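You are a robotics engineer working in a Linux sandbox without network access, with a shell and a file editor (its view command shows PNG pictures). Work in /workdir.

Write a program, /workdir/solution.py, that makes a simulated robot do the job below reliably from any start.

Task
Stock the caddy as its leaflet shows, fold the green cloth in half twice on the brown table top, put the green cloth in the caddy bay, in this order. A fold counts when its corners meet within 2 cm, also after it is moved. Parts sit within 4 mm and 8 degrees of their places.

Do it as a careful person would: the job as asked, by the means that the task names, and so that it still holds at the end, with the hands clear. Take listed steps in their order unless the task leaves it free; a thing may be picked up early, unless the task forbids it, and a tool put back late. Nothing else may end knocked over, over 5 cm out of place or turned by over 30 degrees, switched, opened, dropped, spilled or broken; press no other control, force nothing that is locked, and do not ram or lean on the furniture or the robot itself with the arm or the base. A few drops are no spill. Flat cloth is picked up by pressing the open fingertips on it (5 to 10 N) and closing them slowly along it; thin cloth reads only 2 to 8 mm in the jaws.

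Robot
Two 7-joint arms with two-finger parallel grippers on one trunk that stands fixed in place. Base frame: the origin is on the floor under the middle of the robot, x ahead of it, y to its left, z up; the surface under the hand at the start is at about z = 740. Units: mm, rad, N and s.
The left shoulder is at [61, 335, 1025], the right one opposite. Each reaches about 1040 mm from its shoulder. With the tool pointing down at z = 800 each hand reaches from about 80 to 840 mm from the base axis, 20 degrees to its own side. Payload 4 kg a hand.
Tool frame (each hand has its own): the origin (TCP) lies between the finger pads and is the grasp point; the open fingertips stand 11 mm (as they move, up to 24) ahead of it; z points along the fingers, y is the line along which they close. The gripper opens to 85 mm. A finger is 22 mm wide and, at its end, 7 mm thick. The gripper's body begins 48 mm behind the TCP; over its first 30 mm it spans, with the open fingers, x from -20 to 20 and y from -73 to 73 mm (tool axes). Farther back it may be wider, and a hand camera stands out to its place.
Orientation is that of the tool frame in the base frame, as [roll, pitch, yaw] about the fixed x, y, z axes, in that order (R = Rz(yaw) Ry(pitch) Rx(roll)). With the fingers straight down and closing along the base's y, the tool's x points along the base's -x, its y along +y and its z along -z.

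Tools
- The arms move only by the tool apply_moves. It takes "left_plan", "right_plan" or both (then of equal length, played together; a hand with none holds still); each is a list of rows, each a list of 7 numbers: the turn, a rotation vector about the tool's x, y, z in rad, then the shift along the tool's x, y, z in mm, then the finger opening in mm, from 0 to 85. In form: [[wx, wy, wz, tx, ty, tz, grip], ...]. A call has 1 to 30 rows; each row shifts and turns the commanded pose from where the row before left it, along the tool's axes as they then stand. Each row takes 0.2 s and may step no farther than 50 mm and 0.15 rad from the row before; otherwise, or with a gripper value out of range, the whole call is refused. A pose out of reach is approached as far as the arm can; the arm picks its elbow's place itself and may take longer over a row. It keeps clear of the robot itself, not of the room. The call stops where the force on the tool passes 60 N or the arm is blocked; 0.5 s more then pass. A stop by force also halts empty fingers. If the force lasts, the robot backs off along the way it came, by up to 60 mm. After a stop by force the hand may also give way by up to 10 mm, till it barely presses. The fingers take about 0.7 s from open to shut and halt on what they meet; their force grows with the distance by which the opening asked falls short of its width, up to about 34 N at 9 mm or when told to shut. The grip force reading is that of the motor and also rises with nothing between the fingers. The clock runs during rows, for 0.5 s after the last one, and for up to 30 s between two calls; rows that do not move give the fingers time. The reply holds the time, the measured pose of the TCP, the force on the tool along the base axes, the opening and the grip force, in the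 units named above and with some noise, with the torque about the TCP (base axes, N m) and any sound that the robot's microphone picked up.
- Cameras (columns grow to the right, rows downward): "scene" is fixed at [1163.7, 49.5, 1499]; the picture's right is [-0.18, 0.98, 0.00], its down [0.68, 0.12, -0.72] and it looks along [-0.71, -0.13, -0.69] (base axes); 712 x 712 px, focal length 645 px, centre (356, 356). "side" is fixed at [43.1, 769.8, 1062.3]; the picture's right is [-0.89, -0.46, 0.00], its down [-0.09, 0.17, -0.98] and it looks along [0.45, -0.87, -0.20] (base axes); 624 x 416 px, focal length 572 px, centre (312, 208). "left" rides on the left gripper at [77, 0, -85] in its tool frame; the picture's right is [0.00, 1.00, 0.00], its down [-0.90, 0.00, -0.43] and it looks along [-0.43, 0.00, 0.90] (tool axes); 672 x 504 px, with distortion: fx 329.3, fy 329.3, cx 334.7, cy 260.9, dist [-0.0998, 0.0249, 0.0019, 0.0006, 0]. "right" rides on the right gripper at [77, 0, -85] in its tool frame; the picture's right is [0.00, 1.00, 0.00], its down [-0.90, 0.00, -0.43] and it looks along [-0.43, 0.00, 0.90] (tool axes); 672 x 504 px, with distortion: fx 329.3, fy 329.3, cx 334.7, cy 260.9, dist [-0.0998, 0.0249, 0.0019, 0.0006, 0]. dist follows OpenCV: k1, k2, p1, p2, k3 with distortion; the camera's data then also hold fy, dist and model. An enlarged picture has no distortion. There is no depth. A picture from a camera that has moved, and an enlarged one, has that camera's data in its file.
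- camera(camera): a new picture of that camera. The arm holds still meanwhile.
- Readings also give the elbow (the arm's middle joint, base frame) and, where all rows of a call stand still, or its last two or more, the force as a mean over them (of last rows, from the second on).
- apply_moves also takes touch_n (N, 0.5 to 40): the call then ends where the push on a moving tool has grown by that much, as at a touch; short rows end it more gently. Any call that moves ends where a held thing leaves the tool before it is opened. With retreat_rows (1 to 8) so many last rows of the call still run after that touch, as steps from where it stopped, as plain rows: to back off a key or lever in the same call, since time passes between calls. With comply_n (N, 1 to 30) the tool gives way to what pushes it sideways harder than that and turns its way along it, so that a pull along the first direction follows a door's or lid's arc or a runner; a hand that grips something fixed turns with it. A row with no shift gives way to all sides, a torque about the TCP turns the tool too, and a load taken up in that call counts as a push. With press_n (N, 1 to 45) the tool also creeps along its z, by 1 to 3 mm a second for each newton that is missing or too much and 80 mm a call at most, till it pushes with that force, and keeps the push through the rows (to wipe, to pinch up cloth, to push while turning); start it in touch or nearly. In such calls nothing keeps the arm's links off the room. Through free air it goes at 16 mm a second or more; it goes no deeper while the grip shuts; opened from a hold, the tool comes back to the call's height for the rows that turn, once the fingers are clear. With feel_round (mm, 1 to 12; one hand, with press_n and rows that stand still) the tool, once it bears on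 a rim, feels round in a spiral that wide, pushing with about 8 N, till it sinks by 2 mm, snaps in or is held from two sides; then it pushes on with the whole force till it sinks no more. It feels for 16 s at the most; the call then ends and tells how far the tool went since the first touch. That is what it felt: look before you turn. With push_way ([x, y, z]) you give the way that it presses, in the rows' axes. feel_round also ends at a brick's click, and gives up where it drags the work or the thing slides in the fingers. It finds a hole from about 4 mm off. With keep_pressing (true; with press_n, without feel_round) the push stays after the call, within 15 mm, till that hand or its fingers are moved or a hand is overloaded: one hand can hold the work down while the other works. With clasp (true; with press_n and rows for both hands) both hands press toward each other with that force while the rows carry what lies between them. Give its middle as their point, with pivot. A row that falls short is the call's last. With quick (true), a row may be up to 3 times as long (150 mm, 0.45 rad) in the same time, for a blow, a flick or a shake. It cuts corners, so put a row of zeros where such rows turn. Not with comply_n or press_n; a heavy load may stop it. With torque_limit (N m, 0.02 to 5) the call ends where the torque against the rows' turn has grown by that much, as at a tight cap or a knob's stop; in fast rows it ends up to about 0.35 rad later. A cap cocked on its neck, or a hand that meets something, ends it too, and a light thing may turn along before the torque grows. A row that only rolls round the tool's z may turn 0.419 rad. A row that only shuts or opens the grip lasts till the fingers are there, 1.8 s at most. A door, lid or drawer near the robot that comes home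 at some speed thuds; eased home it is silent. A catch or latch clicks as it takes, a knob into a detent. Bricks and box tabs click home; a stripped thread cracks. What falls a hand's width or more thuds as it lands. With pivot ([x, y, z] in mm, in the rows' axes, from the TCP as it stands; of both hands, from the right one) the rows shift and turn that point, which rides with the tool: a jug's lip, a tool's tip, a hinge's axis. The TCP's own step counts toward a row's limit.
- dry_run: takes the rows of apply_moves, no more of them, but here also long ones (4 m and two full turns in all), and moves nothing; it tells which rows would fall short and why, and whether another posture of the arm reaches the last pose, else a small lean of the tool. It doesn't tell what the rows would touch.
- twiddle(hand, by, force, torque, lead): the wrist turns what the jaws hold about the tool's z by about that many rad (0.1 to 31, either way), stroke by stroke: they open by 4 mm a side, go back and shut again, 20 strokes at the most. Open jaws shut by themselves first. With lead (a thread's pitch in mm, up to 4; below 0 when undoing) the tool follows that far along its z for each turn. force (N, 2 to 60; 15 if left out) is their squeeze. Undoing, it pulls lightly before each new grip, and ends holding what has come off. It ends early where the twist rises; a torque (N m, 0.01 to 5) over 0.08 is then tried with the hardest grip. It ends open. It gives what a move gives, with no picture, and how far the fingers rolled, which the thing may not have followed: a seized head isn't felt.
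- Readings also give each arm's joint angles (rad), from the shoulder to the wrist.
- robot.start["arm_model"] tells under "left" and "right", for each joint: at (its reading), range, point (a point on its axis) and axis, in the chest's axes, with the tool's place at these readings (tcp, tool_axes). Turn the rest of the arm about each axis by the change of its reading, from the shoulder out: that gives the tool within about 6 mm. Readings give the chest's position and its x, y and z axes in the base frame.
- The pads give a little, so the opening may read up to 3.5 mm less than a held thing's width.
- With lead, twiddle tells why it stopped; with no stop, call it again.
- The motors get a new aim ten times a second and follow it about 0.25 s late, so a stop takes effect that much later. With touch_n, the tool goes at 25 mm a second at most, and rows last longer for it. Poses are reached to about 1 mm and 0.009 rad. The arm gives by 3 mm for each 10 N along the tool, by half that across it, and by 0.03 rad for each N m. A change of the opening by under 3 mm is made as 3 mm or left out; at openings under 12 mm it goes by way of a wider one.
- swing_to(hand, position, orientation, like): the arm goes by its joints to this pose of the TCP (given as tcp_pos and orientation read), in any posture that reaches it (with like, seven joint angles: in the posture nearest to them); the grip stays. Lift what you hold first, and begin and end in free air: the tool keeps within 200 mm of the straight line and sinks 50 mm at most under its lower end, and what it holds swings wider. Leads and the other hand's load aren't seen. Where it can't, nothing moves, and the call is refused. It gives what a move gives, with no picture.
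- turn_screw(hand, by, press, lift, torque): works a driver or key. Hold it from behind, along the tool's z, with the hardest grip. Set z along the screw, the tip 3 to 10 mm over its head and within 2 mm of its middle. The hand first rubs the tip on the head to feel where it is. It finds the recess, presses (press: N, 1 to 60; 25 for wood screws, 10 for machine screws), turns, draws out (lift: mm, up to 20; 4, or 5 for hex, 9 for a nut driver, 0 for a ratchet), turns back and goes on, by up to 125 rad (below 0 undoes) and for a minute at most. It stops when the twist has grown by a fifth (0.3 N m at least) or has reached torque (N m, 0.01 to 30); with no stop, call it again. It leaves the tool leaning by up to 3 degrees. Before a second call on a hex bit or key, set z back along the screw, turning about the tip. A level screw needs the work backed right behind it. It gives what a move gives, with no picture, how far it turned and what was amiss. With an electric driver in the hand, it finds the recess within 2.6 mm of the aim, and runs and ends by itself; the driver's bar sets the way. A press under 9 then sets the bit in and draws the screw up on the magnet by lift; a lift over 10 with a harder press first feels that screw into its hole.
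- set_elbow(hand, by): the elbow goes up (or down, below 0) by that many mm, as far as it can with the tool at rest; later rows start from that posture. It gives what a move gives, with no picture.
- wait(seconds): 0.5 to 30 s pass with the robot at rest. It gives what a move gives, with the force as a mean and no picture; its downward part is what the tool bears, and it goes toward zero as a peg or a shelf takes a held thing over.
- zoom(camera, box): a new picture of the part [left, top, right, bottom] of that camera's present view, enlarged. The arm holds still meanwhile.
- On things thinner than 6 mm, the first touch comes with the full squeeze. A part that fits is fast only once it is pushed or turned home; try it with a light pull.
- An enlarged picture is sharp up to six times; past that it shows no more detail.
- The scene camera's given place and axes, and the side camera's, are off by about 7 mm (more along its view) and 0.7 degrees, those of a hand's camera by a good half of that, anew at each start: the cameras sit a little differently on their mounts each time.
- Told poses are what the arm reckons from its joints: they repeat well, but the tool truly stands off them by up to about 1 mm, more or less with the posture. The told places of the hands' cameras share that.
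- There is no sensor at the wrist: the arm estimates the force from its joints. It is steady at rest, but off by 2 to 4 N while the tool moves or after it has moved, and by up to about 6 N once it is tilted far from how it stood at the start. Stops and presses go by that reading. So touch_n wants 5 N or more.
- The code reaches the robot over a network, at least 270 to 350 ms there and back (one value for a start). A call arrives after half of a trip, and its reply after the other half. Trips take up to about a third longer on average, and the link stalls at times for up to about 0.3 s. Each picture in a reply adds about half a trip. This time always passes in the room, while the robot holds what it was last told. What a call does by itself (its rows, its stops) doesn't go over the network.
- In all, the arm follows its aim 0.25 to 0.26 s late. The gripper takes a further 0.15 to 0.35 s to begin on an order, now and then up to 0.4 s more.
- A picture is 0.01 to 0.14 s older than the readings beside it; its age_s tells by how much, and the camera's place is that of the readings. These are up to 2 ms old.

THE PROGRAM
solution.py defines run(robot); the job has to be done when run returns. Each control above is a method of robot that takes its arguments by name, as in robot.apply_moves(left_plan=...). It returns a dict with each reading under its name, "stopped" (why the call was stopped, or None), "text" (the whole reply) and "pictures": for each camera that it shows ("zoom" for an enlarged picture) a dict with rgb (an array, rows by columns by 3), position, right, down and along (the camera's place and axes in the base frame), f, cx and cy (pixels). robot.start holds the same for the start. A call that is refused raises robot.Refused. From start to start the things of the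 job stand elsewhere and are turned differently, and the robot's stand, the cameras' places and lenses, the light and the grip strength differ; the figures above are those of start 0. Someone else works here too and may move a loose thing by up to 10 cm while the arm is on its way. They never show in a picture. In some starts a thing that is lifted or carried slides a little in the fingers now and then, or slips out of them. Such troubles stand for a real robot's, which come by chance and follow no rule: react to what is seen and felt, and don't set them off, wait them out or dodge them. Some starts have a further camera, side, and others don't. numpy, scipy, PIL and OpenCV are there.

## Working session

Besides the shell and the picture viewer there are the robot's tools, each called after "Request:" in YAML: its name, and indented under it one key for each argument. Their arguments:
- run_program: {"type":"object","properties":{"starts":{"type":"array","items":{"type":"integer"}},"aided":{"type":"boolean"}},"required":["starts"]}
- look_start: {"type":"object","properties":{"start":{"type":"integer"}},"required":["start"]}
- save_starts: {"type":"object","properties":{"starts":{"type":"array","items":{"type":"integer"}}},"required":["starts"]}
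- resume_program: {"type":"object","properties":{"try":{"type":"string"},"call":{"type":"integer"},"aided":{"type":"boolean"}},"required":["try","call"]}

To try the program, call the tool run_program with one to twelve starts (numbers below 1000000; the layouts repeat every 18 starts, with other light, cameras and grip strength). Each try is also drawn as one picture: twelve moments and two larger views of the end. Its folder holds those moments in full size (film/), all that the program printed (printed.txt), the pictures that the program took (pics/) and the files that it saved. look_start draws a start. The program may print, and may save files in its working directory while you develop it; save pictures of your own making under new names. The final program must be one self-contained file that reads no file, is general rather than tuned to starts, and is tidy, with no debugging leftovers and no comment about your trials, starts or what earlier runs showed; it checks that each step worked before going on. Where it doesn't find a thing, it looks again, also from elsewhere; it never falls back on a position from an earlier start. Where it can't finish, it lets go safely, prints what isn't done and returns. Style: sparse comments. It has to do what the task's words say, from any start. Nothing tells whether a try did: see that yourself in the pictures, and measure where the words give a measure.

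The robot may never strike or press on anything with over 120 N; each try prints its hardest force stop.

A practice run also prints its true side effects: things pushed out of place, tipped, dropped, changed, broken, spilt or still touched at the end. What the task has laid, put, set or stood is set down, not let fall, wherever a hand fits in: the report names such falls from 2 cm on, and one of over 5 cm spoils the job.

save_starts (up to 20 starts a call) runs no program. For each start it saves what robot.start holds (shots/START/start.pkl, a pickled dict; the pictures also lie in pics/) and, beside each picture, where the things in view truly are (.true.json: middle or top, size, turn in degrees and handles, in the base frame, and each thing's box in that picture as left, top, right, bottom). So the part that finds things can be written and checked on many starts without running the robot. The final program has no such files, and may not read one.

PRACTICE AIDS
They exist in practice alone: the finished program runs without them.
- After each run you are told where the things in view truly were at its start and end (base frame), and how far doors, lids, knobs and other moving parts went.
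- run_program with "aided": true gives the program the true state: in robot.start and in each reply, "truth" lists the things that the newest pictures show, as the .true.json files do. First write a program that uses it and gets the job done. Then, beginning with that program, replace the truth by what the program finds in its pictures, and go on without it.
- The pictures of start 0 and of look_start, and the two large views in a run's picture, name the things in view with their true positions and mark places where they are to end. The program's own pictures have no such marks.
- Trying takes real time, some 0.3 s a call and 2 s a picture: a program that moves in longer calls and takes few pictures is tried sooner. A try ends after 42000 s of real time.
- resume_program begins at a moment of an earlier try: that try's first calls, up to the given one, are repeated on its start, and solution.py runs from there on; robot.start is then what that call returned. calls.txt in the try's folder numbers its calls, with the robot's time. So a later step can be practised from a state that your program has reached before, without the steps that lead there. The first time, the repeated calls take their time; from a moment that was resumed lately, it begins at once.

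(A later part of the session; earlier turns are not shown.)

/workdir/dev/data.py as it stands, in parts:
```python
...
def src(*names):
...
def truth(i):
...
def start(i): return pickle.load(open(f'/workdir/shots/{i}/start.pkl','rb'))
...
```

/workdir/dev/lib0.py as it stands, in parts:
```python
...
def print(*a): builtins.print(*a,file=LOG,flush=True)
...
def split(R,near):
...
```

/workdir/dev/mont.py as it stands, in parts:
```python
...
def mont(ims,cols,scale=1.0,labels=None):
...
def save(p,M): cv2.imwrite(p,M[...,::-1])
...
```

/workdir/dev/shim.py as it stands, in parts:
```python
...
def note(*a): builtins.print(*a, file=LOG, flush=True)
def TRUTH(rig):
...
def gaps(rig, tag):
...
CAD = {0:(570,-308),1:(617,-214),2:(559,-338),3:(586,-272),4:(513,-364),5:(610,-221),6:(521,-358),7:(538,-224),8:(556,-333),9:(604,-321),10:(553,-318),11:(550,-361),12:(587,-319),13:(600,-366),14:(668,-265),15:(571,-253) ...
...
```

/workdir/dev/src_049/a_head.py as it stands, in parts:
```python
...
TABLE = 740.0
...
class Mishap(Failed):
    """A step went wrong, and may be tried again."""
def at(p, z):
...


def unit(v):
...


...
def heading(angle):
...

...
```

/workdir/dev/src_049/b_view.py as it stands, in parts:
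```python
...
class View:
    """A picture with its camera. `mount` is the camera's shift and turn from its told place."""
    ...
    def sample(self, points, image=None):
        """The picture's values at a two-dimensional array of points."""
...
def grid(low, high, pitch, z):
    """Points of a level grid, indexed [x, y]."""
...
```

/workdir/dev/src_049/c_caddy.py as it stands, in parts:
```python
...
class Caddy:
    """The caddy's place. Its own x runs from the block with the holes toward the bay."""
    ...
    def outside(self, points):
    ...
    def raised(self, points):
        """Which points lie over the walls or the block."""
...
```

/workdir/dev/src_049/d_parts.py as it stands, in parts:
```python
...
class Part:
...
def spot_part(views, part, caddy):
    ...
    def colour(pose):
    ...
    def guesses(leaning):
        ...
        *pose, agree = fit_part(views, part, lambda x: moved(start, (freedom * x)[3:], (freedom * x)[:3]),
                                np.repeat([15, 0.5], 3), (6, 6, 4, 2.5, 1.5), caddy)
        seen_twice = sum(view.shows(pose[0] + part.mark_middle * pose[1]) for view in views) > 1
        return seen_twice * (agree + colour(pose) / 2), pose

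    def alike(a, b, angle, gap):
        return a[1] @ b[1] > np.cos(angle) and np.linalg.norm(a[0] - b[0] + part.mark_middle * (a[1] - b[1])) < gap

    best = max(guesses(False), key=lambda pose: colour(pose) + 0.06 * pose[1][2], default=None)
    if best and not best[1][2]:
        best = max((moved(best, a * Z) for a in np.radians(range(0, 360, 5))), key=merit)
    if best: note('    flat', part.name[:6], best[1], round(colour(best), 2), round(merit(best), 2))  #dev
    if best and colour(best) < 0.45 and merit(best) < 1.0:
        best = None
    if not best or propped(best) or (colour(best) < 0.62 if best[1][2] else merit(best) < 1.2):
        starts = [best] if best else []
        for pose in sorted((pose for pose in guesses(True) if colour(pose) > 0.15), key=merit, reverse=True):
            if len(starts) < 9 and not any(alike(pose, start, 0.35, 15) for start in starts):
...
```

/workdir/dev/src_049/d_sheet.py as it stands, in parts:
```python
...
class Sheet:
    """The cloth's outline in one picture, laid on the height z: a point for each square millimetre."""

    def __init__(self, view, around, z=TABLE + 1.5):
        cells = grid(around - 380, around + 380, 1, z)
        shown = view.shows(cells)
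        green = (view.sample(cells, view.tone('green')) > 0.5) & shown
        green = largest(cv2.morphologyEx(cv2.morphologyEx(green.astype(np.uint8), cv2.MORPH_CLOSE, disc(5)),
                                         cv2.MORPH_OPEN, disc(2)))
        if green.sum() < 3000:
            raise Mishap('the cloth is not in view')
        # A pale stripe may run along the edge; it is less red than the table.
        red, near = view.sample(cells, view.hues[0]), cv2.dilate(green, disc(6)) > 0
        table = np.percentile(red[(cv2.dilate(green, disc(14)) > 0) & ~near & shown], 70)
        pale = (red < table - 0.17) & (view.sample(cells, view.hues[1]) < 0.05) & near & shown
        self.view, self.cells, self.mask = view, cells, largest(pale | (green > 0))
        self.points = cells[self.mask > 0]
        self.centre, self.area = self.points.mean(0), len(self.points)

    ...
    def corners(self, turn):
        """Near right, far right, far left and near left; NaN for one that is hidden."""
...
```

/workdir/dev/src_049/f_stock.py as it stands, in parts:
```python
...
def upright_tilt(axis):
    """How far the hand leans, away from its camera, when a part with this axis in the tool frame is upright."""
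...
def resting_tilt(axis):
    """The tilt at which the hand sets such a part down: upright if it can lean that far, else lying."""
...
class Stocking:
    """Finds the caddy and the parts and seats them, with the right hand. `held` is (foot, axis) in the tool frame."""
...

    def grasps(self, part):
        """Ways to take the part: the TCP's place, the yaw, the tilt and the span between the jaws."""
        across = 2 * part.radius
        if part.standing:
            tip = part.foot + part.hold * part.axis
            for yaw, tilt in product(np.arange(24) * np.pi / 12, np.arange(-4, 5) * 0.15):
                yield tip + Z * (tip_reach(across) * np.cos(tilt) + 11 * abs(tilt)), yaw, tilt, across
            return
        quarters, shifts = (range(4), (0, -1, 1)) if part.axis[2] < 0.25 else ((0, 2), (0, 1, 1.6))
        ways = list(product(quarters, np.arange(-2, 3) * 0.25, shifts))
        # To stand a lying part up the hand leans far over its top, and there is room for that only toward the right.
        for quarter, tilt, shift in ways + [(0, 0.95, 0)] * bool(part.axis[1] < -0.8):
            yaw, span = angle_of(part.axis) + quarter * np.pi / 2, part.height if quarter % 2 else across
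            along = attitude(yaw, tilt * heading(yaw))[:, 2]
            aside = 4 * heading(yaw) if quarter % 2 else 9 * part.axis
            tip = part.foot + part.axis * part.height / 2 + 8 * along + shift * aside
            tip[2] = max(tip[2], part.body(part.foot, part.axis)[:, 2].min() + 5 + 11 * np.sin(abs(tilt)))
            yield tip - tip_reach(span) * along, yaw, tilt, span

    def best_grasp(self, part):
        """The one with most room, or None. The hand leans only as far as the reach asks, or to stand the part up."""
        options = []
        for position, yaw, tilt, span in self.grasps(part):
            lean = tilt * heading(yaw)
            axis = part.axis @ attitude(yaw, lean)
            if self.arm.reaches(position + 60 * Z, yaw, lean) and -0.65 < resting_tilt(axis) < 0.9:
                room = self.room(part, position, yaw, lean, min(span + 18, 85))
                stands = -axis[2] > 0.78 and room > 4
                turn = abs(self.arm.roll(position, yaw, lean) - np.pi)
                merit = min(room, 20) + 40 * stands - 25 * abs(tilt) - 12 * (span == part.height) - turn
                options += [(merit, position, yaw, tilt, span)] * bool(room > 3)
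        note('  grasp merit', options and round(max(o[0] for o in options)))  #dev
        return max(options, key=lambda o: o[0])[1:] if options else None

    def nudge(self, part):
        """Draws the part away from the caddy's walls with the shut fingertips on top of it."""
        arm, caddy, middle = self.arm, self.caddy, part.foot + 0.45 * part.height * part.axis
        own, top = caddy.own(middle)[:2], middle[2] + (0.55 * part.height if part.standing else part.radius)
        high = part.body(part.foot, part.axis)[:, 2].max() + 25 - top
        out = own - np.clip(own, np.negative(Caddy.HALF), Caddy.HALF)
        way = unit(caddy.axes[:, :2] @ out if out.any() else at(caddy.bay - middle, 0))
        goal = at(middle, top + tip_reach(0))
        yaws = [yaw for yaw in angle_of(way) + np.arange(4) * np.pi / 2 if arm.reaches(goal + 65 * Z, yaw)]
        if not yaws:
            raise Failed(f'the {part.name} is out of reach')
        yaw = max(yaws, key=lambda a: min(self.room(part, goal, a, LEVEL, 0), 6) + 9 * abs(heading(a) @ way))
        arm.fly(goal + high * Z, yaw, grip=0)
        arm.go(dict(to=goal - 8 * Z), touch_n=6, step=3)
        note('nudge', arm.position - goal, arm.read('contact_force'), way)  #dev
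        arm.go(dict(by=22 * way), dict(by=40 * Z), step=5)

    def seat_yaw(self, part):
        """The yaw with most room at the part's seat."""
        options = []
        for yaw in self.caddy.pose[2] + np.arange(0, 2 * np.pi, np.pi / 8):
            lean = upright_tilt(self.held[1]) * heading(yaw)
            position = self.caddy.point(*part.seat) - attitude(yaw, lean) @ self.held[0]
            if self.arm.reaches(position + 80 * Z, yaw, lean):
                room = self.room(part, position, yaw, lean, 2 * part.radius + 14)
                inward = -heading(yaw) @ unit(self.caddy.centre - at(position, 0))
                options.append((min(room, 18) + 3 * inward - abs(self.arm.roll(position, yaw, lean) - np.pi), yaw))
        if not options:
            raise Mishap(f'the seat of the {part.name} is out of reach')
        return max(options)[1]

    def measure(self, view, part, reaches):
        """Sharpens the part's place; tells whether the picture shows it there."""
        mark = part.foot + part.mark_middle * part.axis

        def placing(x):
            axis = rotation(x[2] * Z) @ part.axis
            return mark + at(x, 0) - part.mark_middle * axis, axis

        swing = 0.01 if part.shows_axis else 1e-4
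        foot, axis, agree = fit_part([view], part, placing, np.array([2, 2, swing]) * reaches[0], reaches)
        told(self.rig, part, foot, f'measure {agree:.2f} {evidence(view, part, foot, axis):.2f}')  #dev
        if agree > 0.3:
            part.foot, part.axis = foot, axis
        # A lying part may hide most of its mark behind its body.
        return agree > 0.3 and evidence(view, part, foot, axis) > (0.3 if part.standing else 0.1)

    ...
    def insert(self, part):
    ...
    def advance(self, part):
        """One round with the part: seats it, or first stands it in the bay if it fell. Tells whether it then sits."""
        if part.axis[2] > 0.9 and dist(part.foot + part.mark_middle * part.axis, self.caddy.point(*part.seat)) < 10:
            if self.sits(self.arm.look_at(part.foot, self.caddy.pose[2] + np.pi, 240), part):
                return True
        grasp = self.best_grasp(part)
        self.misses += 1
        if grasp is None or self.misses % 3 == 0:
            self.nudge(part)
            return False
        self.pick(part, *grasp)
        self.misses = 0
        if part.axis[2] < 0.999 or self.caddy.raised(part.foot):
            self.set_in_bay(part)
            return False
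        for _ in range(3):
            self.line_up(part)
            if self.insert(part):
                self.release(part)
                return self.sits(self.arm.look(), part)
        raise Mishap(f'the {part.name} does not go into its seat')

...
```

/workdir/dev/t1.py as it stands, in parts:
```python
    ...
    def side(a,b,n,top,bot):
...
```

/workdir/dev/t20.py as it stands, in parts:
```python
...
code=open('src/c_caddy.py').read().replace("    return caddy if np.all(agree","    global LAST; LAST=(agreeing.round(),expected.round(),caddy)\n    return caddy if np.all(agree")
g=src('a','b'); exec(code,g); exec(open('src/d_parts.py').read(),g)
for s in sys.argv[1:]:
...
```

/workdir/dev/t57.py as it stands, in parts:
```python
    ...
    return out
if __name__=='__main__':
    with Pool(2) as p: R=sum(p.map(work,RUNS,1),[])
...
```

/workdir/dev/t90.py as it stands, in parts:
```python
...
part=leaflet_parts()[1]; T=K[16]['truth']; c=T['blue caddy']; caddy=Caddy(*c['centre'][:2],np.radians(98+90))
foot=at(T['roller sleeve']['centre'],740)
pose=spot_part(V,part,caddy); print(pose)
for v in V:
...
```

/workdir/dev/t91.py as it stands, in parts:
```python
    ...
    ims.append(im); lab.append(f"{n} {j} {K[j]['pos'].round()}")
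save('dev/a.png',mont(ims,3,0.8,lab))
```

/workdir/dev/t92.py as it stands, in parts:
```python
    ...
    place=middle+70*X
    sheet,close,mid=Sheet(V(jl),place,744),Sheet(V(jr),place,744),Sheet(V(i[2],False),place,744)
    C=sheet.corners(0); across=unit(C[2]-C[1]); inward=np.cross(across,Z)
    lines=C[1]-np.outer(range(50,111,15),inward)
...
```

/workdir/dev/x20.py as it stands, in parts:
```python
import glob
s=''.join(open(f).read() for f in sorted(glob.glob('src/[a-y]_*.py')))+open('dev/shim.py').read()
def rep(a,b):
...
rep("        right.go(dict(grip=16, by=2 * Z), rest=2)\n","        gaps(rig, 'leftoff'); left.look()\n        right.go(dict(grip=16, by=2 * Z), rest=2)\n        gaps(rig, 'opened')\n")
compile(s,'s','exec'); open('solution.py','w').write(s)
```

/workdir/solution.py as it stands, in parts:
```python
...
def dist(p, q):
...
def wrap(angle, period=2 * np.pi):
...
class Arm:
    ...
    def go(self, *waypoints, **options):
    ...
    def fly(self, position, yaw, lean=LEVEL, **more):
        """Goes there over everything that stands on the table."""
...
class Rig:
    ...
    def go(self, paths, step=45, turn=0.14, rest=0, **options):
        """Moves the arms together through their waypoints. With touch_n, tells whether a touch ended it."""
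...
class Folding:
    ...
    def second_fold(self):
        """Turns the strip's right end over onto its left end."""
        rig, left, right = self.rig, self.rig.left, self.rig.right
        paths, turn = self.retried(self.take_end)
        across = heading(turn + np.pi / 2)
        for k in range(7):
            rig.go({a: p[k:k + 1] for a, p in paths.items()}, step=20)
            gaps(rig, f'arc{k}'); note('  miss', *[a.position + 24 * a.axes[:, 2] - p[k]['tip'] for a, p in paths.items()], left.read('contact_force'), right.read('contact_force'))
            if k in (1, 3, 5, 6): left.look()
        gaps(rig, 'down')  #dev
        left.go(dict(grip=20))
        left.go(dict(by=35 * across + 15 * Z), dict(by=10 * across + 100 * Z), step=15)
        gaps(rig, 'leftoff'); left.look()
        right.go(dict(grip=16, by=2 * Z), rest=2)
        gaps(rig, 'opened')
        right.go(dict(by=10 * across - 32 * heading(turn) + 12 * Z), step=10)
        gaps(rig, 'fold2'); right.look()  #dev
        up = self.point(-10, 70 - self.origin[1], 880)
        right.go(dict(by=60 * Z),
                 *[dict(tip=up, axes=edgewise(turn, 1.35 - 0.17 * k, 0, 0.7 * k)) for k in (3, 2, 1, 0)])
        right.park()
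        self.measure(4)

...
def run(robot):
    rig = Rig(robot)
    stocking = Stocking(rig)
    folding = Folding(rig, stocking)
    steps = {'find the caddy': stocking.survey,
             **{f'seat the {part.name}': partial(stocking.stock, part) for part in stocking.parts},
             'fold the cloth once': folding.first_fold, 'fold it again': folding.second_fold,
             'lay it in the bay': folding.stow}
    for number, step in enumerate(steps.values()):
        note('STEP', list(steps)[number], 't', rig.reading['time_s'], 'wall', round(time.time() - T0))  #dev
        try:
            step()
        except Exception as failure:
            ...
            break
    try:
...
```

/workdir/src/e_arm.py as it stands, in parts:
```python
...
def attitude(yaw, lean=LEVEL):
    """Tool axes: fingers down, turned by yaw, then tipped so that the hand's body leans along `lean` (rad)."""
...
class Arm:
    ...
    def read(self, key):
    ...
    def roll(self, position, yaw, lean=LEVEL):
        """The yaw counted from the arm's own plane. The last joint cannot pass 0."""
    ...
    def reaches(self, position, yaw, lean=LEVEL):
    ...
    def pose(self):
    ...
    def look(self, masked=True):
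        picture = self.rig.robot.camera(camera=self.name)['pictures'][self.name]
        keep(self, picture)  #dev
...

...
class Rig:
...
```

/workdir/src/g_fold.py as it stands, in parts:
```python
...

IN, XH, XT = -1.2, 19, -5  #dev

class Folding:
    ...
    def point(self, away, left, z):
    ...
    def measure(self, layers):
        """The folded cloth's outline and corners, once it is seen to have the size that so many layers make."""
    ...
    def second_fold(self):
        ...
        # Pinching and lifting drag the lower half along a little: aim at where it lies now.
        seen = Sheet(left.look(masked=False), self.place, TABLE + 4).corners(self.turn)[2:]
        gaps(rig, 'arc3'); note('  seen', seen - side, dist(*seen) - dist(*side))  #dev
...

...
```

```bash
cd /workdir; python3 - <<'E'
p='src/g_fold.py'; s=open(p).read()
s=s.replace("Sheet(left.look(masked=False), self.place, TABLE + 4).corners","Sheet(left.look(masked=False), side.mean(0), TABLE + 4, 125).corners")
open(p,'w').write(s)
p='src/d_sheet.py'; s=open(p).read()
s=s.replace("""z=TABLE + 1.5):
        cells = grid(around - 380, around + 380, 1, z)""","""z=TABLE + 1.5, span=380):
        cells = grid(around - span, around + span, 1, z)""")
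open(p,'w').write(s)
p='dev/t92.py'; s=open(p).read()
s=s.replace("sheet,close,mid=Sheet(V(jl),place,744),Sheet(V(jr),place,744),Sheet(V(i[2],False),place,744)\n    C=sheet.corners(0);","sheet,close=Sheet(V(jl),place,744),Sheet(V(jr),place,744)\n    C=sheet.corners(0); mid=Sheet(V(i[2],False),C[2:].mean(0),744,125);")
open(p,'w').write(s)
E
python3 dev/t92.py
```

```text
439   -3.3   -1.2    0.9   -0.3    1.4    1.5    1.7   24.3    1.4   -3.1   -6.3    0.7   -3.0    0.5
441   -2.5   -2.3    0.4   -0.4    0.2    1.8   -1.6   25.0   -2.2   -2.4   -5.1   -2.6    1.0    1.5
445   -2.2   -2.0    1.2   -0.1    1.8    1.4    2.6   22.2    2.3   -3.3   -2.7   -2.1    3.0    3.0
449   -4.3   -2.1    2.9    1.0    1.3    2.1   -6.5   37.9   -6.7    3.9  -11.4    6.4   -4.0   13.0
450   -3.8   -1.8    1.1    1.6    2.0    2.0   -1.6   30.7   -1.9    0.3  -11.0   -1.1   -8.0    3.5
451   -1.3   -2.3    1.4   -2.4   -0.9    0.9    2.7   20.0    2.2   -5.8    1.7   -0.7    5.5    2.0
452   -3.9   -2.5    2.1    0.7    1.8    2.3   -5.2   36.1   -5.4    2.4  -13.6    2.8   -6.0    9.5
455   -5.8   -1.3    0.3    1.4    2.5    1.2   -5.9   35.4   -5.9   -1.0  -19.3    0.5  -13.5    4.5
457   -4.5   -2.5    0.6   -0.3    0.1    0.8   -3.8   33.3   -3.8   -0.3   -8.4    2.5    1.5   11.5
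469   -1.5   -1.2    0.0   -0.9   -1.4    1.5    1.4   22.5    1.0   -3.1   -3.9    1.8    3.0    5.5
473   -3.4   -2.2   -0.7   -1.2   -0.5   -0.4   -0.4   29.8   -0.7   -0.1   -5.6    6.4   -0.5    8.0
       rot   dlen | corner err  |  near err   | held extra  | tip extra   | table       | bay
      -3.3   -2.0    0.9   -0.1    0.7    1.4   -1.5   28.8   -1.8   -1.1   -7.8    1.3   -1.9    5.7
       1.3    0.5    1.0    1.2    1.2    0.7    3.3    6.0    3.2    2.7    5.5    2.9    5.4    4.0
```

```bash
cd /workdir; python3 - <<'E'
p='src/g_fold.py'; s=open(p).read()
s=s.replace("IN, XH, XT = -1.2, 19, -5","IN, XH, XT = -2.5, 22, -3.5")
open(p,'w').write(s)
p='src/f_stock.py'; s=open(p).read()
a=s.index("    def best_grasp(self, part):"); b=s.index("    def nudge(self, part):")
s=s[:a]+'''    def seat_poses(self, part, held, height):
        """The hand's poses at the seat (room, place, yaw, lean) that it also reaches this much higher."""
        for yaw in self.caddy.pose[2] + np.arange(0, 2 * np.pi, np.pi / 8):
            lean = upright_tilt(held[1]) * heading(yaw)
            position = self.caddy.point(*part.seat) - attitude(yaw, lean) @ held[0]
            if self.arm.reaches(position + height * Z, yaw, lean) and self.arm.reaches(position, yaw, lean):
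                yield self.room(part, position, yaw, lean, 2 * part.radius + 14), position, yaw, lean

    def best_grasp(self, part):
        """The one with most room, or None. The hand leans only as far as the reach asks, or to stand the part up."""
        options, at_seat = [], {}
        for position, yaw, tilt, span in self.grasps(part):
            lean = tilt * heading(yaw)
            held = np.array([part.foot - position, part.axis]) @ attitude(yaw, lean)
            if self.arm.reaches(position + 60 * Z, yaw, lean) and -0.65 < resting_tilt(held[1]) < 0.9:
                room = self.room(part, position, yaw, lean, min(span + 18, 85))
                stands = -held[1][2] > 0.78 and room > 4
                turn = abs(self.arm.roll(position, yaw, lean) - np.pi)
                merit = min(room, 20) + 40 * stands - 25 * abs(tilt) - 12 * (span == part.height) - turn
                if self.ready(part):
                    if tilt not in at_seat:
                        at_seat[tilt] = max([pose[0] for pose in self.seat_poses(part, held, 100)], default=-9)
                    merit += 5 * min(at_seat[tilt], 6)
                options += [(merit, position, yaw, tilt, span)] * bool(room > 3)
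        note('  grasp merit', options and round(max(o[0] for o in options)), {round(k, 2): round(v) for k, v in at_seat.items()})  #dev
        return max(options, key=lambda o: o[0])[1:] if options else None

'''+s[b:]
a=s.index("    def seat_yaw(self, part):"); b=s.index("    def measure(self, view, part, reaches):")
s=s[:a]+'''    def seat_yaw(self, part):
        """The yaw with most room at the part's seat."""
        options = []
        for room, position, yaw, lean in self.seat_poses(part, self.held, 80):
            inward = -heading(yaw) @ unit(self.caddy.centre - at(position, 0))
            options.append((min(room, 18) + 3 * inward - abs(self.arm.roll(position, yaw, lean) - np.pi), yaw))
        if not options:
            raise Mishap(f'the seat of the {part.name} is out of reach')
        return max(options)[1]

'''+s[b:]
s=s.replace('''    def grasps(self, part):''','''    def ready(self, part):
        """Whether the part stands so that it can go straight to its seat."""
        return part.axis[2] >= 0.999 and not self.caddy.raised(part.foot)

    def grasps(self, part):''')
s=s.replace("        if part.axis[2] < 0.999 or self.caddy.raised(part.foot):\n","        if not self.ready(part):\n")
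open(p,'w').write(s)
E
cat dev/mkstate.py | head -40; python3 - <<'E'
import sys; sys.path.insert(0,'/workdir/dev')
from data import *
for i in range(18):
    T=truth(i); c=T['blue caddy']; print(i,np.round(c['centre'][:2]),c.get('turn'),[ (k[:6],np.round(T[k]['centre'][:2]).tolist()) for k in ('filler tub','roller sleeve','stain bottle') if k in T])
print(T['blue caddy'].keys(), T.keys())
E
```

```text
# state just after the fold-2 pinch, for resume_program experiments
import sys,re; sys.path.insert(0,'dev')
from data import *
g=src(); g['note']=lambda *a:None; globals().update(g)
S={}
for r in sys.argv[1:]:
    L=open(f'runs/{r}/log.txt').read().splitlines(); K=kept(r)
    tc=float([l for l in L if l.startswith('clamped')][0].split(' t ')[1].split()[0])
    td=float([l for l in L if l.startswith('down')][0].split(' t ')[1].split()[0])
    calls=[(int(l.split()[0]),float(l.split()[1]),l.split()[3]) for l in open(f'runs/{r}/calls.txt') if l[0].isdigit()]
    after=[c for c in calls if tc<c[1]<=td]
    e=[np.array(x.split(),float) for x in re.findall(r'\[(.*?)\]',[l for l in L if l.startswith('  edge')][0])]
    k=[k for k in K if k['hand']=='left' and k['time']<tc][-1]; kr=[k for k in K if k['hand']=='right'][-1]
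    turn=round(e[1][1]/57/0.006)*0.006
    v=View(k['pic'],k['mount'],85); sheet=Sheet(v,spot_cloth([v]),TABLE+4); corners=sheet.corners(turn)
    across,middle=unit(corners[3]-corners[0]),(corners[0]+corners[3])/2; inward=np.cross(across,Z)
    ends={d:(sheet.edge(middle+d*inward,-across)).round(2).tolist() for d in (108,120)}
    t=k['truth']['blue caddy']; call=after[4]
    S[r[-3:]]=dict(time=call[1],corners=corners.round(2).tolist(),ends=ends,edge=e[0].tolist(),turn=turn,caddy=[*t['centre'][:2],float(np.radians(t['yaw']+90))],
        mounts=[k['mount'].round(5).tolist(),kr['mount'].round(5).tolist()],model=start(int(r.split('start')[1])%18)['arm_model'])
    print(r,after)
open('dev/state.py','w').write('STATES='+repr(S)+'\n')
0 [ 570. -308.] None [('filler', [717.0, -26.0]), ('roller', [703.0, -115.0]), ('stain ', [401.0, -156.0])]
1 [ 617. -214.] None [('filler', [536.0, -36.0]), ('roller', [692.0, -16.0]), ('stain ', [608.0, -17.0])]
2 [ 559. -338.] None [('filler', [486.0, -115.0]), ('roller', [725.0, -141.0]), ('stain ', [561.0, -146.0])]
3 [ 586. -272.] None [('filler', [480.0, -79.0]), ('roller', [788.0, -63.0]), ('stain ', [580.0, -102.0])]
4 [ 513. -364.] None [('filler', [706.0, -125.0]), ('roller', [653.0, -205.0]), ('stain ', [496.0, -170.0])]
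5 [ 610. -221.] None [('filler', [632.0, -48.0]), ('roller', [514.0, -35.0]), ('stain ', [711.0, -20.0])]
6 [ 521. -358.] None [('filler', [379.0, -185.0]), ('roller', [668.0, -193.0]), ('stain ', [540.0, -196.0])]
7 [ 538. -224.] None [('filler', [614.0, -35.0]), ('roller', [734.0, -25.0]), ('stain ', [514.0, -86.0])]
8 [ 556. -333.] None [('filler', [455.0, -171.0]), ('roller', [569.0, -161.0]), ('stain ', [690.0, -115.0])]
9 [ 604. -321.] None [('filler', [782.0, -122.0]), ('roller', [479.0, -118.0]), ('stain ', [594.0, -117.0])]
10 [ 553. -318.] None [('filler', [372.0, -129.0]), ('roller', [582.0, -113.0]), ('stain ', [433.0, -138.0])]
11 [ 550. -361.] None [('filler', [467.0, -205.0]), ('roller', [606.0, -198.0]), ('stain ', [400.0, -214.0])]
12 [ 587. -319.] None [('filler', [425.0, -130.0]), ('roller', [685.0, -116.0]), ('stain ', [605.0, -159.0])]
13 [ 600. -366.] None [('filler', [566.0, -213.0]), ('roller', [642.0, -174.0]), ('stain ', [476.0, -199.0])]
14 [ 668. -265.] None [('filler', [498.0, -110.0]), ('roller', [829.0, -106.0]), ('stain ', [622.0, -122.0])]
15 [ 571. -253.] None [('filler', [468.0, -81.0]), ('roller', [541.0, -69.0]), ('stain ', [703.0, -9.0])]
16 [ 568. -298.] None [('filler', [510.0, -130.0]), ('roller', [750.0, -70.0]), ('stain ', [730.0, -134.0])]
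17 [ 545. -367.] None [('filler', [631.0, -197.0]), ('roller', [479.0, -162.0]), ('stain ', [405.0, -229.0])]
dict_keys(['name', 'centre', 'size', 'yaw', 'tilt', 'foot_top_z', 'box']) dict_keys(['blue caddy', 'filler tub', 'roller sleeve', 'stain bottle', 'green cloth', 'brown table top', 'caddy bay', 'white mailer right inner wall'])
```

```bash
cd /workdir; cat > dev/t93.py <<'E'
# seat reach with the caddy moved
import sys,time; sys.path.insert(0,'dev')
from data import *
from multiprocessing import Pool
g=src(); g['note']=lambda *a:None; g['told']=lambda *a:None; globals().update(g)
class Bot:
    def __init__(s,i): s.start=start(i)
def job(i):
    rig=Rig(Bot(i)); T=truth(i); c=T['blue caddy']; out=[]
    bay=np.array(T['caddy bay']['centre'][:2])-c['centre'][:2]; turn=np.radians(c['yaw']+90)
    if heading(turn)[:2]@bay<0: turn+=np.pi
    for sh in [(0,0)]+[100*heading(a)[:2] for a in np.arange(8)*np.pi/4]:
        st=Stocking(rig); st.caddy=Caddy(*(np.array(c['centre'][:2])+sh),turn)
        for p in st.parts: p.foot=at(T[p.name]['centre'],740)
        row=[]
        for p in st.parts:
            if st.caddy.outside(p.foot)<p.radius+3: p.foot=p.foot+at(sh,0)
        for p in st.parts:
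            gr=st.best_grasp(p)
            if gr is None: row.append('  none  ')
            else:
                pos,yaw,tilt,span=gr; held=np.array([p.foot-pos,p.axis])@attitude(yaw,tilt*heading(yaw))
                rooms=[q[0] for q in st.seat_poses(p,held,80)]
                row.append('%5.2f %2d'%(tilt,max(rooms,default=-9)))
            p.foot,p.seated=st.caddy.point(*p.seat),True
        out.append(f"{i:2d} {np.round(sh)} seat x {st.caddy.point(-127,0,0)[0]:.0f} "+' | '.join(row))
    return out
if __name__=='__main__':
    t=time.time()
    for o in Pool(8).map(job,range(18)):
        for l in o:
            f=l.split('seat x')[1].replace('|',' ').split()
            if 'none' in l or any(abs(float(x))>0.01 for x in f[1::2]) or any(int(x)<5 for x in f[2::2]): print(l)
    print(time.time()-t)
E
nproc; python3 dev/t93.py
```

```text
2multiprocessing.pool.RemoteTraceback: 
"""
Traceback (most recent call last):
  File "/workdir/dev/t93.py", line 10, in job
    bay=np.array(T['caddy bay']['centre'][:2])-c['centre'][:2]; turn=np.radians(c['yaw']+90)
                 ~~~~~~~~~~~~~~^^^^^^^^^^
KeyError: 'centre'
"""

The above exception was the direct cause of the following exception:

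Traceback (most recent call last):
  File "/workdir/dev/t93.py", line 30, in <module>
    for o in Pool(8).map(job,range(18)):
             ~~~~~~~~~~~^^^^^^^^^^^^^^^
KeyError: 'centre'
```

```bash
cd /workdir; python3 - <<'E'
import sys; sys.path.insert(0,'/workdir/dev')
from data import *
T=truth(3); print(T['caddy bay']); print(T['blue caddy']); print(T['brown table top']); print(T['white mailer right inner wall'])
E
```

```text
{'name': 'caddy bay', 'top': [551.0, -276.0, 746.0], 'size': [188.0, 243.0], 'yaw': 98.0}
{'name': 'blue caddy', 'centre': [586.0, -272.0, 773.0], 'size': [200.0, 325.0, 67.0], 'yaw': 98.0, 'tilt': 0, 'foot_top_z': [740.0, 807.0], 'box': [265, 213, 396, 254]}
{'name': 'brown table top', 'top': [730.0, 275.0, 740.0], 'size': [1330.0, 680.0], 'yaw': -90.0}
{'name': 'white mailer right inner wall', 'centre': [540.0, 437.0, 741.0], 'handles': [[540.0, 416.0, 741.0]], 'moves': 'turns', 'axis': [-1.0, 0.0, 0.0], 'pivot': [540.0, 466.0, 741.0], 'now': 0.0, 'shut_open': [90.0, 0.0], 'box': [160, 336, 233, 364]}
```

```bash
cd /workdir; sed -i "s/T\['caddy bay'\]\['centre'\]/T['caddy bay']['top']/; s/Pool(8)/Pool(2)/" dev/t93.py; OMP_NUM_THREADS=1 python3 dev/t93.py
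```

```text
 0 [0 0] seat x 443 -0.15 14 |  0.00 16 |  0.00 19
 0 [100.   0.] seat x 543  0.15 14 |  0.00 16 |  0.00 19
 0 [71. 71.] seat x 514  0.15 14 |  0.00 16 |  0.00 19
 0 [  0. 100.] seat x 443 -0.15 14 |  0.15 16 |  0.00 19
 0 [-71.  71.] seat x 372 -0.15 14 |  0.00 16 |  0.00 19
 0 [-100.    0.] seat x 343 -0.15 14 |  0.00 16 |  0.00 19
 0 [-71. -71.] seat x 372 -0.15 14 |  0.00 16 |  0.00 19
 0 [  -0. -100.] seat x 443 -0.15 14 |  0.00 16 |  0.00 19
 0 [ 71. -71.] seat x 514  0.15 14 |  0.00 16 |  0.00 19
 1 [0 0] seat x 490  0.00 11 |  0.15 16 |  0.00 19
 1 [100.   0.] seat x 590  0.00 11 |  0.15 16 |  0.00 19
 1 [71. 71.] seat x 561  0.00 11 |  0.15 16 |  0.00 19
 1 [  0. 100.] seat x 490  0.00 11 |  0.30 16 |  0.00 19
 1 [-100.    0.] seat x 390  0.00 11 | -0.15 16 |  0.00 19
 1 [-71. -71.] seat x 420  0.00 11 | -0.15 16 |  0.00 19
 1 [  -0. -100.] seat x 490  0.00 11 |  0.15 16 |  0.00 19
 1 [ 71. -71.] seat x 561  0.00 11 |  0.15 16 |  0.00 19
 2 [100.   0.] seat x 786  0.15 12 |  0.15 16 | -0.30  7
 2 [71. 71.] seat x 757  0.00 10 |  0.15 16 |  0.15 10
 2 [  0. 100.] seat x 686  0.00 10 | -0.15 16 |  0.00 19
 2 [ 71. -71.] seat x 757  0.15 12 |  0.15 16 | -0.15 19
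 3 [0 0] seat x 712  0.00 10 |  0.30 16 |  0.00 19
 3 [100.   0.] seat x 812 -0.30 17 |  0.30 16 | -0.45  5
 3 [71. 71.] seat x 782  0.15 10 |  0.60 16 |  0.30  7
 3 [  0. 100.] seat x 712  0.00  7 |  0.30 16 |  0.00 19
 3 [-71.  71.] seat x 641  0.00  7 |  0.30 16 |  0.00 19
 3 [-100.    0.] seat x 612  0.00  7 |  0.30 16 |  0.00 19
 3 [-71. -71.] seat x 641  0.00 10 |  0.30 16 |  0.00 19
 3 [  -0. -100.] seat x 712  0.00 10 |  0.30 16 |  0.00 19
 3 [ 71. -71.] seat x 782 -0.15 12 |  0.30 16 | -0.15 19
 4 [-71.  71.] seat x 315  0.00 11 |  0.00 16 |  0.15 19
 4 [-100.    0.] seat x 286 -0.15 12 | -0.15 16 | -0.15 19
 4 [-71. -71.] seat x 315 -0.15 12 |  0.00 16 |  0.00 19
 5 [0 0] seat x 483  0.00 11 |  0.00 16 |  0.15 19
 5 [100.   0.] seat x 583  0.00 11 |  0.00 16 |  0.15 19
 5 [71. 71.] seat x 554  0.30 20 |  0.00 16 |  0.15 19
 5 [  0. 100.] seat x 483  0.00 11 |  0.00 16 |  0.30 19
 5 [-71.  71.] seat x 413  0.00 11 |  0.00 16 |  0.30 19
 5 [-100.    0.] seat x 383  0.00 11 |  0.00 16 | -0.30 19
 5 [-71. -71.] seat x 413  0.00 11 |  0.00 16 | -0.30 19
 5 [  -0. -100.] seat x 483  0.00 11 |  0.00 16 |  0.15 19
 5 [ 71. -71.] seat x 554  0.00 11 |  0.00 16 |  0.15 19
 6 [71. 71.] seat x 465  0.00 11 | -0.15 16 |  0.00 19
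 6 [-100.    0.] seat x 295 -0.15 12 | -0.15 16 |  0.15 19
 6 [-71. -71.] seat x 324 -0.15 12 |  0.00 16 |  0.00 19
 7 [0 0] seat x 411  0.00 11 |  0.30 16 |  0.00 19
 7 [100.   0.] seat x 511  0.00 11 |  0.15 16 |  0.00 19
 7 [71. 71.] seat x 482  0.15 14 |  0.15 16 |  0.00 19
 7 [  0. 100.] seat x 411  0.00 11 |  0.30 16 |  0.00 19
 7 [-71.  71.] seat x 340  0.00 11 |  0.30 16 |  0.00 19
 7 [-100.    0.] seat x 311  0.00 11 |  0.30 16 |  0.15 19
 7 [-71. -71.] seat x 340  0.00 11 |  0.30 16 |  0.00 19
 7 [  -0. -100.] seat x 411  0.00 11 |  0.30 16 |  0.00 19
 7 [ 71. -71.] seat x 482  0.00 11 |  0.15 16 |  0.00 19
 9 [0 0] seat x 477  0.30 20 |  0.00 16 |  0.00 19
 9 [100.   0.] seat x 577  0.30 23 |  0.00 16 |  0.00 19
 9 [71. 71.] seat x 548  0.45 14 |  0.00 16 |  0.00 19
 9 [  0. 100.] seat x 477  0.45 17 |  0.00 16 |  0.00 19
 9 [-71.  71.] seat x 406  0.30 20 |  0.00 16 |  0.00 19
 9 [-100.    0.] seat x 377  0.30 20 |  0.00 16 |  0.00 19
 9 [-71. -71.] seat x 406  0.30 23 |  0.00 16 |  0.00 19
 9 [  -0. -100.] seat x 477  0.30 23 |  0.00 16 |  0.00 19
 9 [ 71. -71.] seat x 548  0.30 23 |  0.00 16 |  0.00 19
12 [  0. 100.] seat x 460  0.00 11 |  0.15 16 |  0.00 19
14 [0 0] seat x 541  0.00 11 |  0.45 16 |  0.00 19
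14 [100.   0.] seat x 641  0.00 11 |  0.45 16 |  0.00 19
14 [71. 71.] seat x 612  0.00 11 |   none   |  0.00 19
14 [  0. 100.] seat x 541  0.00 11 |  0.60 16 |  0.00 19
14 [-71.  71.] seat x 470  0.00 11 |  0.45 16 |  0.00 19
14 [-100.    0.] seat x 441  0.00 11 |  0.45 16 |  0.00 19
14 [-71. -71.] seat x 470  0.00 11 |  0.45 16 |  0.00 19
14 [  -0. -100.] seat x 541  0.00 11 |  0.45 16 |  0.00 19
14 [ 71. -71.] seat x 612  0.00 11 |  0.45 16 |  0.00 19
15 [0 0] seat x 698  0.00  9 |  0.00 16 |  0.15 19
15 [100.   0.] seat x 798  0.30 23 | -0.30 16 |  0.45  5
15 [71. 71.] seat x 769 -0.15  9 |  0.30 16 |  0.45  5
15 [  0. 100.] seat x 698  0.00 11 |  0.00 16 |  0.15 19
15 [-71.  71.] seat x 627  0.00 11 |  0.00 16 | -0.30 19
15 [-100.    0.] seat x 598  0.00  9 |  0.00 16 | -0.30 19
15 [-71. -71.] seat x 627  0.00  9 |  0.00 16 | -0.30 19
15 [  -0. -100.] seat x 698  0.00 10 |  0.00 16 |  0.15 19
15 [ 71. -71.] seat x 769 -0.15  7 | -0.15 16 |  0.15 10
16 [0 0] seat x 441  0.00 11 |  0.30 16 |  0.00 19
16 [100.   0.] seat x 541  0.00 11 |  0.15 16 |  0.00 19
16 [71. 71.] seat x 512  0.00 11 |  0.15 16 |  0.45 19
16 [  0. 100.] seat x 441  0.00 11 | -0.30 16 | -0.15 19
16 [-71.  71.] seat x 371  0.00 11 |  0.30 16 |  0.00 19
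16 [-100.    0.] seat x 341  0.00 11 |  0.30 16 |  0.00 19
16 [-71. -71.] seat x 371  0.00 11 |  0.30 16 |  0.00 19
16 [  -0. -100.] seat x 441  0.00 11 |  0.30 16 |  0.00 19
16 [ 71. -71.] seat x 512  0.00 11 |  0.15 16 |  0.00 19
17 [-100.    0.] seat x 318 -0.15 12 |  0.00 16 |  0.00 19
17 [-71. -71.] seat x 347 -0.15 14 |  0.00 16 |  0.00 19
67.78507113456726
```

```bash
cd /workdir; cat > dev/t94.py <<'E'
import sys; sys.path.insert(0,'dev')
from data import *
g=src(); globals().update(g)
ims=[];lab=[]
for i in map(int,sys.argv[1:]):
    P=start(i)['pictures']; v=View(P['scene']); cells=grid((250,-620),(1150,200),1.6,745)
    im=v.sample(cells).astype(np.uint8)[::-1,::-1].copy()
    for x in range(300,1101,100): cv2.putText(im,str(x),(2,int((1150-x)/1.6)),0,0.4,(255,255,0),1); cv2.line(im,(30,int((1150-x)/1.6)),(45,int((1150-x)/1.6)),(255,255,0))
    ims.append(im); lab.append(str(i))
save('dev/a.png',mont(ims,3,1,lab))
E
python3 dev/t94.py 2 3 15 14 4 6
```

```text
(no output)
```

View /workdir/dev/a.png

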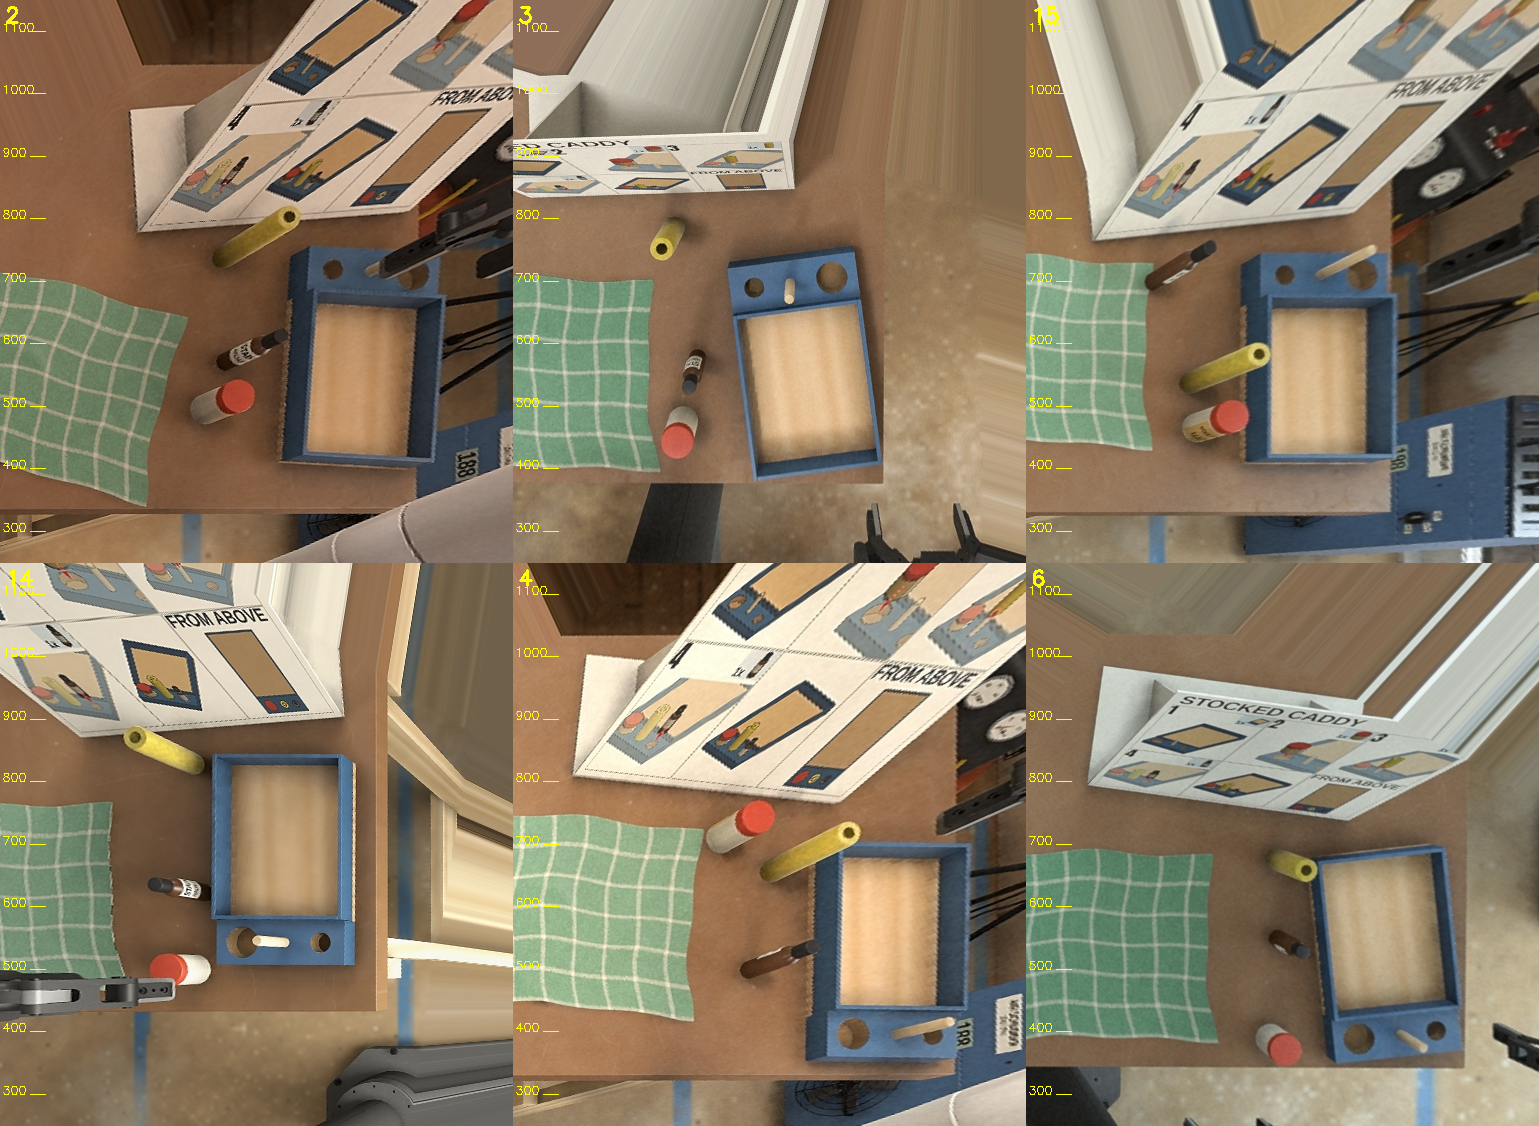

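```bash
cd /workdir; python3 - <<'E'
p='src/d_parts.py'; s=open(p).read()
s=s.replace("""    best = max(guesses(False), key=lambda pose: colour(pose) + 0.06 * pose[1][2], default=None)
""","""    stood = [(part.foot, Z)] if part.foot is not None and part.standing and part.foot[2] < TABLE + 1 else []
    best = max(guesses(False) + stood, key=lambda pose: colour(pose) + 0.06 * pose[1][2], default=None)
""")
open(p,'w').write(s)
E
sed -i 's/^pose=spot_part/part.foot=foot+np.array([1.5,-1,0]); pose=spot_part/' dev/t90.py; python3 dev/t90.py
cat > dev/x21.py <<'E'
import glob
s=''.join(open(f).read() for f in sorted(glob.glob('src/[a-y]_*.py')))+open('dev/shim.py').read()
def rep(a,b):
    global s
    assert s.count(a)==1,a; s=s.replace(a,b)
rep("        right.go(dict(grip=16, by=2 * Z), rest=2)\n","        gaps(rig, 'leftoff')\n        right.go(dict(grip=16, by=2 * Z), rest=2)\n        gaps(rig, 'opened')\n")
rep("    steps = {'find the caddy': stocking.survey,\n","    steps = {'find the caddy': stocking.survey, 'drag': partial(drag, stocking),\n")
s+='''
DRAG = {2: (65, 0), 3: (80, 35), 15: (48, 0), 14: (55, 0), 4: (-70, 0), 6: (-45, 0)}
def drag(st):
    lay = min(CAD, key=lambda k: dist(CAD[k], st.caddy.centre))
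    if lay not in DRAG: return
    arm, c = st.arm, st.caddy
    far = c.point(160, 0, 0)[0] > c.centre[0]
    p = c.point(120, -97.2, 759) if far and lay == 14 else c.point(159.8, 0, 759)
    yaw = wrap(c.pose[2], np.pi) + (np.pi if far and lay == 14 else np.pi / 2)
    if lay == 14: p = c.point(0, -97.2, 759)
    arm.fly(at(p, 860), yaw, grip=30)
    arm.go(dict(tip=p), step=20)
    arm.go(dict(grip=0), rest=3)
    arm.go(dict(by=at(DRAG[lay], 0)), step=8, rest=2)
    arm.go(dict(grip=30), rest=2)
    arm.go(dict(by=110 * Z))
    arm.look(); note('DRAGGED', lay, TRUTH(st.rig).get('blue caddy'))
'''
compile(s,'s','exec'); open('solution.py','w').write(s)
E
python3 dev/x21.py; cat dev/t29.py | head -50
```

```text
    flat roller [0. 0. 1.] 0.8 0.97
(array([789.5, -64. , 740. ]), array([0., 0., 1.]))
[0.0, 0.0] [0.0, 0.0]
[0.93, 0.77] [1.0, 0.29]
[0.89, 0.84] [0.37, 0.22]
# kinematic mock of the cloth part: checks reach and hand-hand distance for all layouts
import sys; sys.path.insert(0,'dev')
from data import *
g=src(); notes=[]; g.update(note=lambda *a:notes.append(a),gaps=lambda *a:None,peek=lambda *a:None,AIDED=lambda r:False,nadir=lambda *a:None,VAR=dict(extra=40,out=12)); globals().update(g)
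class Rb: pass
VERB=len(sys.argv)>1; WH=[None]; np.set_printoptions(precision=0,suppress=True)
def mock(rig,stat,cad):
    def play(plans,**o):
        for k in range(len(next(iter(plans.values())))):
            for arm,rows in plans.items():
                r=np.array(rows[k],float); A=arm.axes; p=arm.position+A@r[3:6]; A=A@rotation(r[:3]); arm.grip=r[6]; rig.reading[f'{arm.name}_grip_width']=r[6] or 4.5
                assert np.linalg.norm(r[:3])<0.15 and np.linalg.norm(r[3:6])<50 and 0<=r[6]<=85,r
                rig.reading[f'{arm.name}_tcp_pos']=p; rig.reading[f'{arm.name}_orientation']=Rotation.from_matrix(A).as_euler('xyz')
                yaw,lean=yaw_and_lean(A); stat[arm.name]=max(stat.get(arm.name,0),np.linalg.norm(arm.to_wrist(p,lean)))
                if VERB and arm is rig.right and (np.linalg.norm(arm.to_wrist(p,lean))>712 or dist(rig.right.to_wrist(p,lean)+rig.right.shoulder,rig.left.shoulder)<115): print('   R',p,round(np.linalg.norm(arm.to_wrist(p,lean))),rig.right.to_wrist(p,lean)+rig.right.shoulder,rig.left.shoulder,round(arm.grip))
                stat['x']=min(stat.get('x',999),(arm.to_wrist(p,lean)+arm.shoulder)[0])
                stat['oll']=min(stat.get('oll',9),np.pi-abs(arm.roll(p,yaw,lean)-np.pi)) if np.linalg.norm(lean)<.7 else stat.get('oll',9); stat['base']=min(stat.get('base',999),dist(rig.right.to_wrist(p,lean)+rig.right.shoulder,rig.left.shoulder)) if arm is rig.right else stat.get('base',999)
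            pts=[a.position+np.r_[hand_points(a.grip),[(*q[:2],z) for q in 46*ring(12) for z in range(-140,-330,-30)]]@a.axes.T for a in (rig.left,rig.right)]
            D=np.linalg.norm(pts[0][:,None]-pts[1],axis=-1); a_,b_=np.unravel_index(D.argmin(),D.shape)
            if D.min()<stat.get('gap',999) and D.min()<25 and VERB: WH[0]=(round(D.min()),(pts[0][a_]-rig.left.position)@rig.left.axes,(pts[1][b_]-rig.right.position)@rig.right.axes,rig.left.position,rig.right.position,rig.left.grip,rig.right.grip)
            stat['gap']=min(stat.get('gap',999),D.min())
            P=np.r_[pts[0],pts[1]]; stat['parts']=min(stat.get('parts',999),clearance(P,stat['posts']))
            own=cad.own(P); outside=(abs(own[:,:2])-Caddy.HALF).max(1); inside=np.min([own[:,0]-Caddy.BAY[0],Caddy.BAY[1]-own[:,0],Caddy.BAY[2]-abs(own[:,1])],0)
            stat['wall']=min(stat.get('wall',99),np.max([outside,inside,own[:,2]-770],0).min())
            stat['table']=min(stat.get('table',99),np.maximum(P[:,2]-740,FRONT-P[:,0]).min())
    rig.play=play
class S:
    area=0
    def __init__(s,C,t=0): s.C=np.array(C,float); s.centre=s.C.mean(0); s.t=t
    def edge(s,o,w):
        P=s.C[:,:2].astype(np.float32); t=0
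        while cv2.pointPolygonTest(P,tuple((o+t*w)[:2]),False)>0: t+=1
        return o+t*w
    def unmoved(s,*a): return True
    def turn(s): return s.t
for i in range(18):
    r=Rb(); r.start=start(i); rig=Rig(r); rig.reading=dict(rig.reading); T=truth(i); c=T['blue caddy']; cad=Caddy(*c['centre'][:2],np.radians(c['yaw']+90))
    St=Rb(); St.caddy=cad; St.refit=lambda *a:True
    J=Folding(rig,St); C=np.array(T['green cloth']['own_corners']); L,R=rig.left,rig.right
    FRONT=T['brown table top']['top'][0]-350; J.note_edge(np.array([T['brown table top']['top'][0]-350,0,740]),X)
    for a in (L,R): rig.reading[f'{a.name}_tcp_pos']=a.home; rig.reading[f'{a.name}_orientation']=Rotation.from_matrix(attitude(np.pi)).as_euler('xyz'); a.look=lambda:None
    out=[]
    def phase(f):
        stat=dict(posts=[(cad.point(*p.seat),p.radius,p.seat[2]+p.height) for p in leaflet_parts()]); mock(rig,stat,cad); v=f(); del stat['posts']
        out.append(' '.join(f'{k[0]}{round(float(v),1 if k=="oll" else None)}' for k,v in stat.items())); return v
    def rect(a,b,c,d,sl): o=J.point(0,250,744); A=rotation(-sl*Z); return S([o+A@[x,y,0] for x,y in ((a,c),(b,c),(b,d),(a,d))],-sl)
    Q=[]
    def measure(n):
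        s=Q.pop(0); L.go(dict(grip=85)); L.look_at(s.centre,np.pi,320); J.place=s.centre; return s,s.C
    J.place=C.mean(0); J.measure=measure; J.survey=lambda:(S(C),C); J.check_stowed=lambda:R.look_at(cad.bay,np.pi,320)
```

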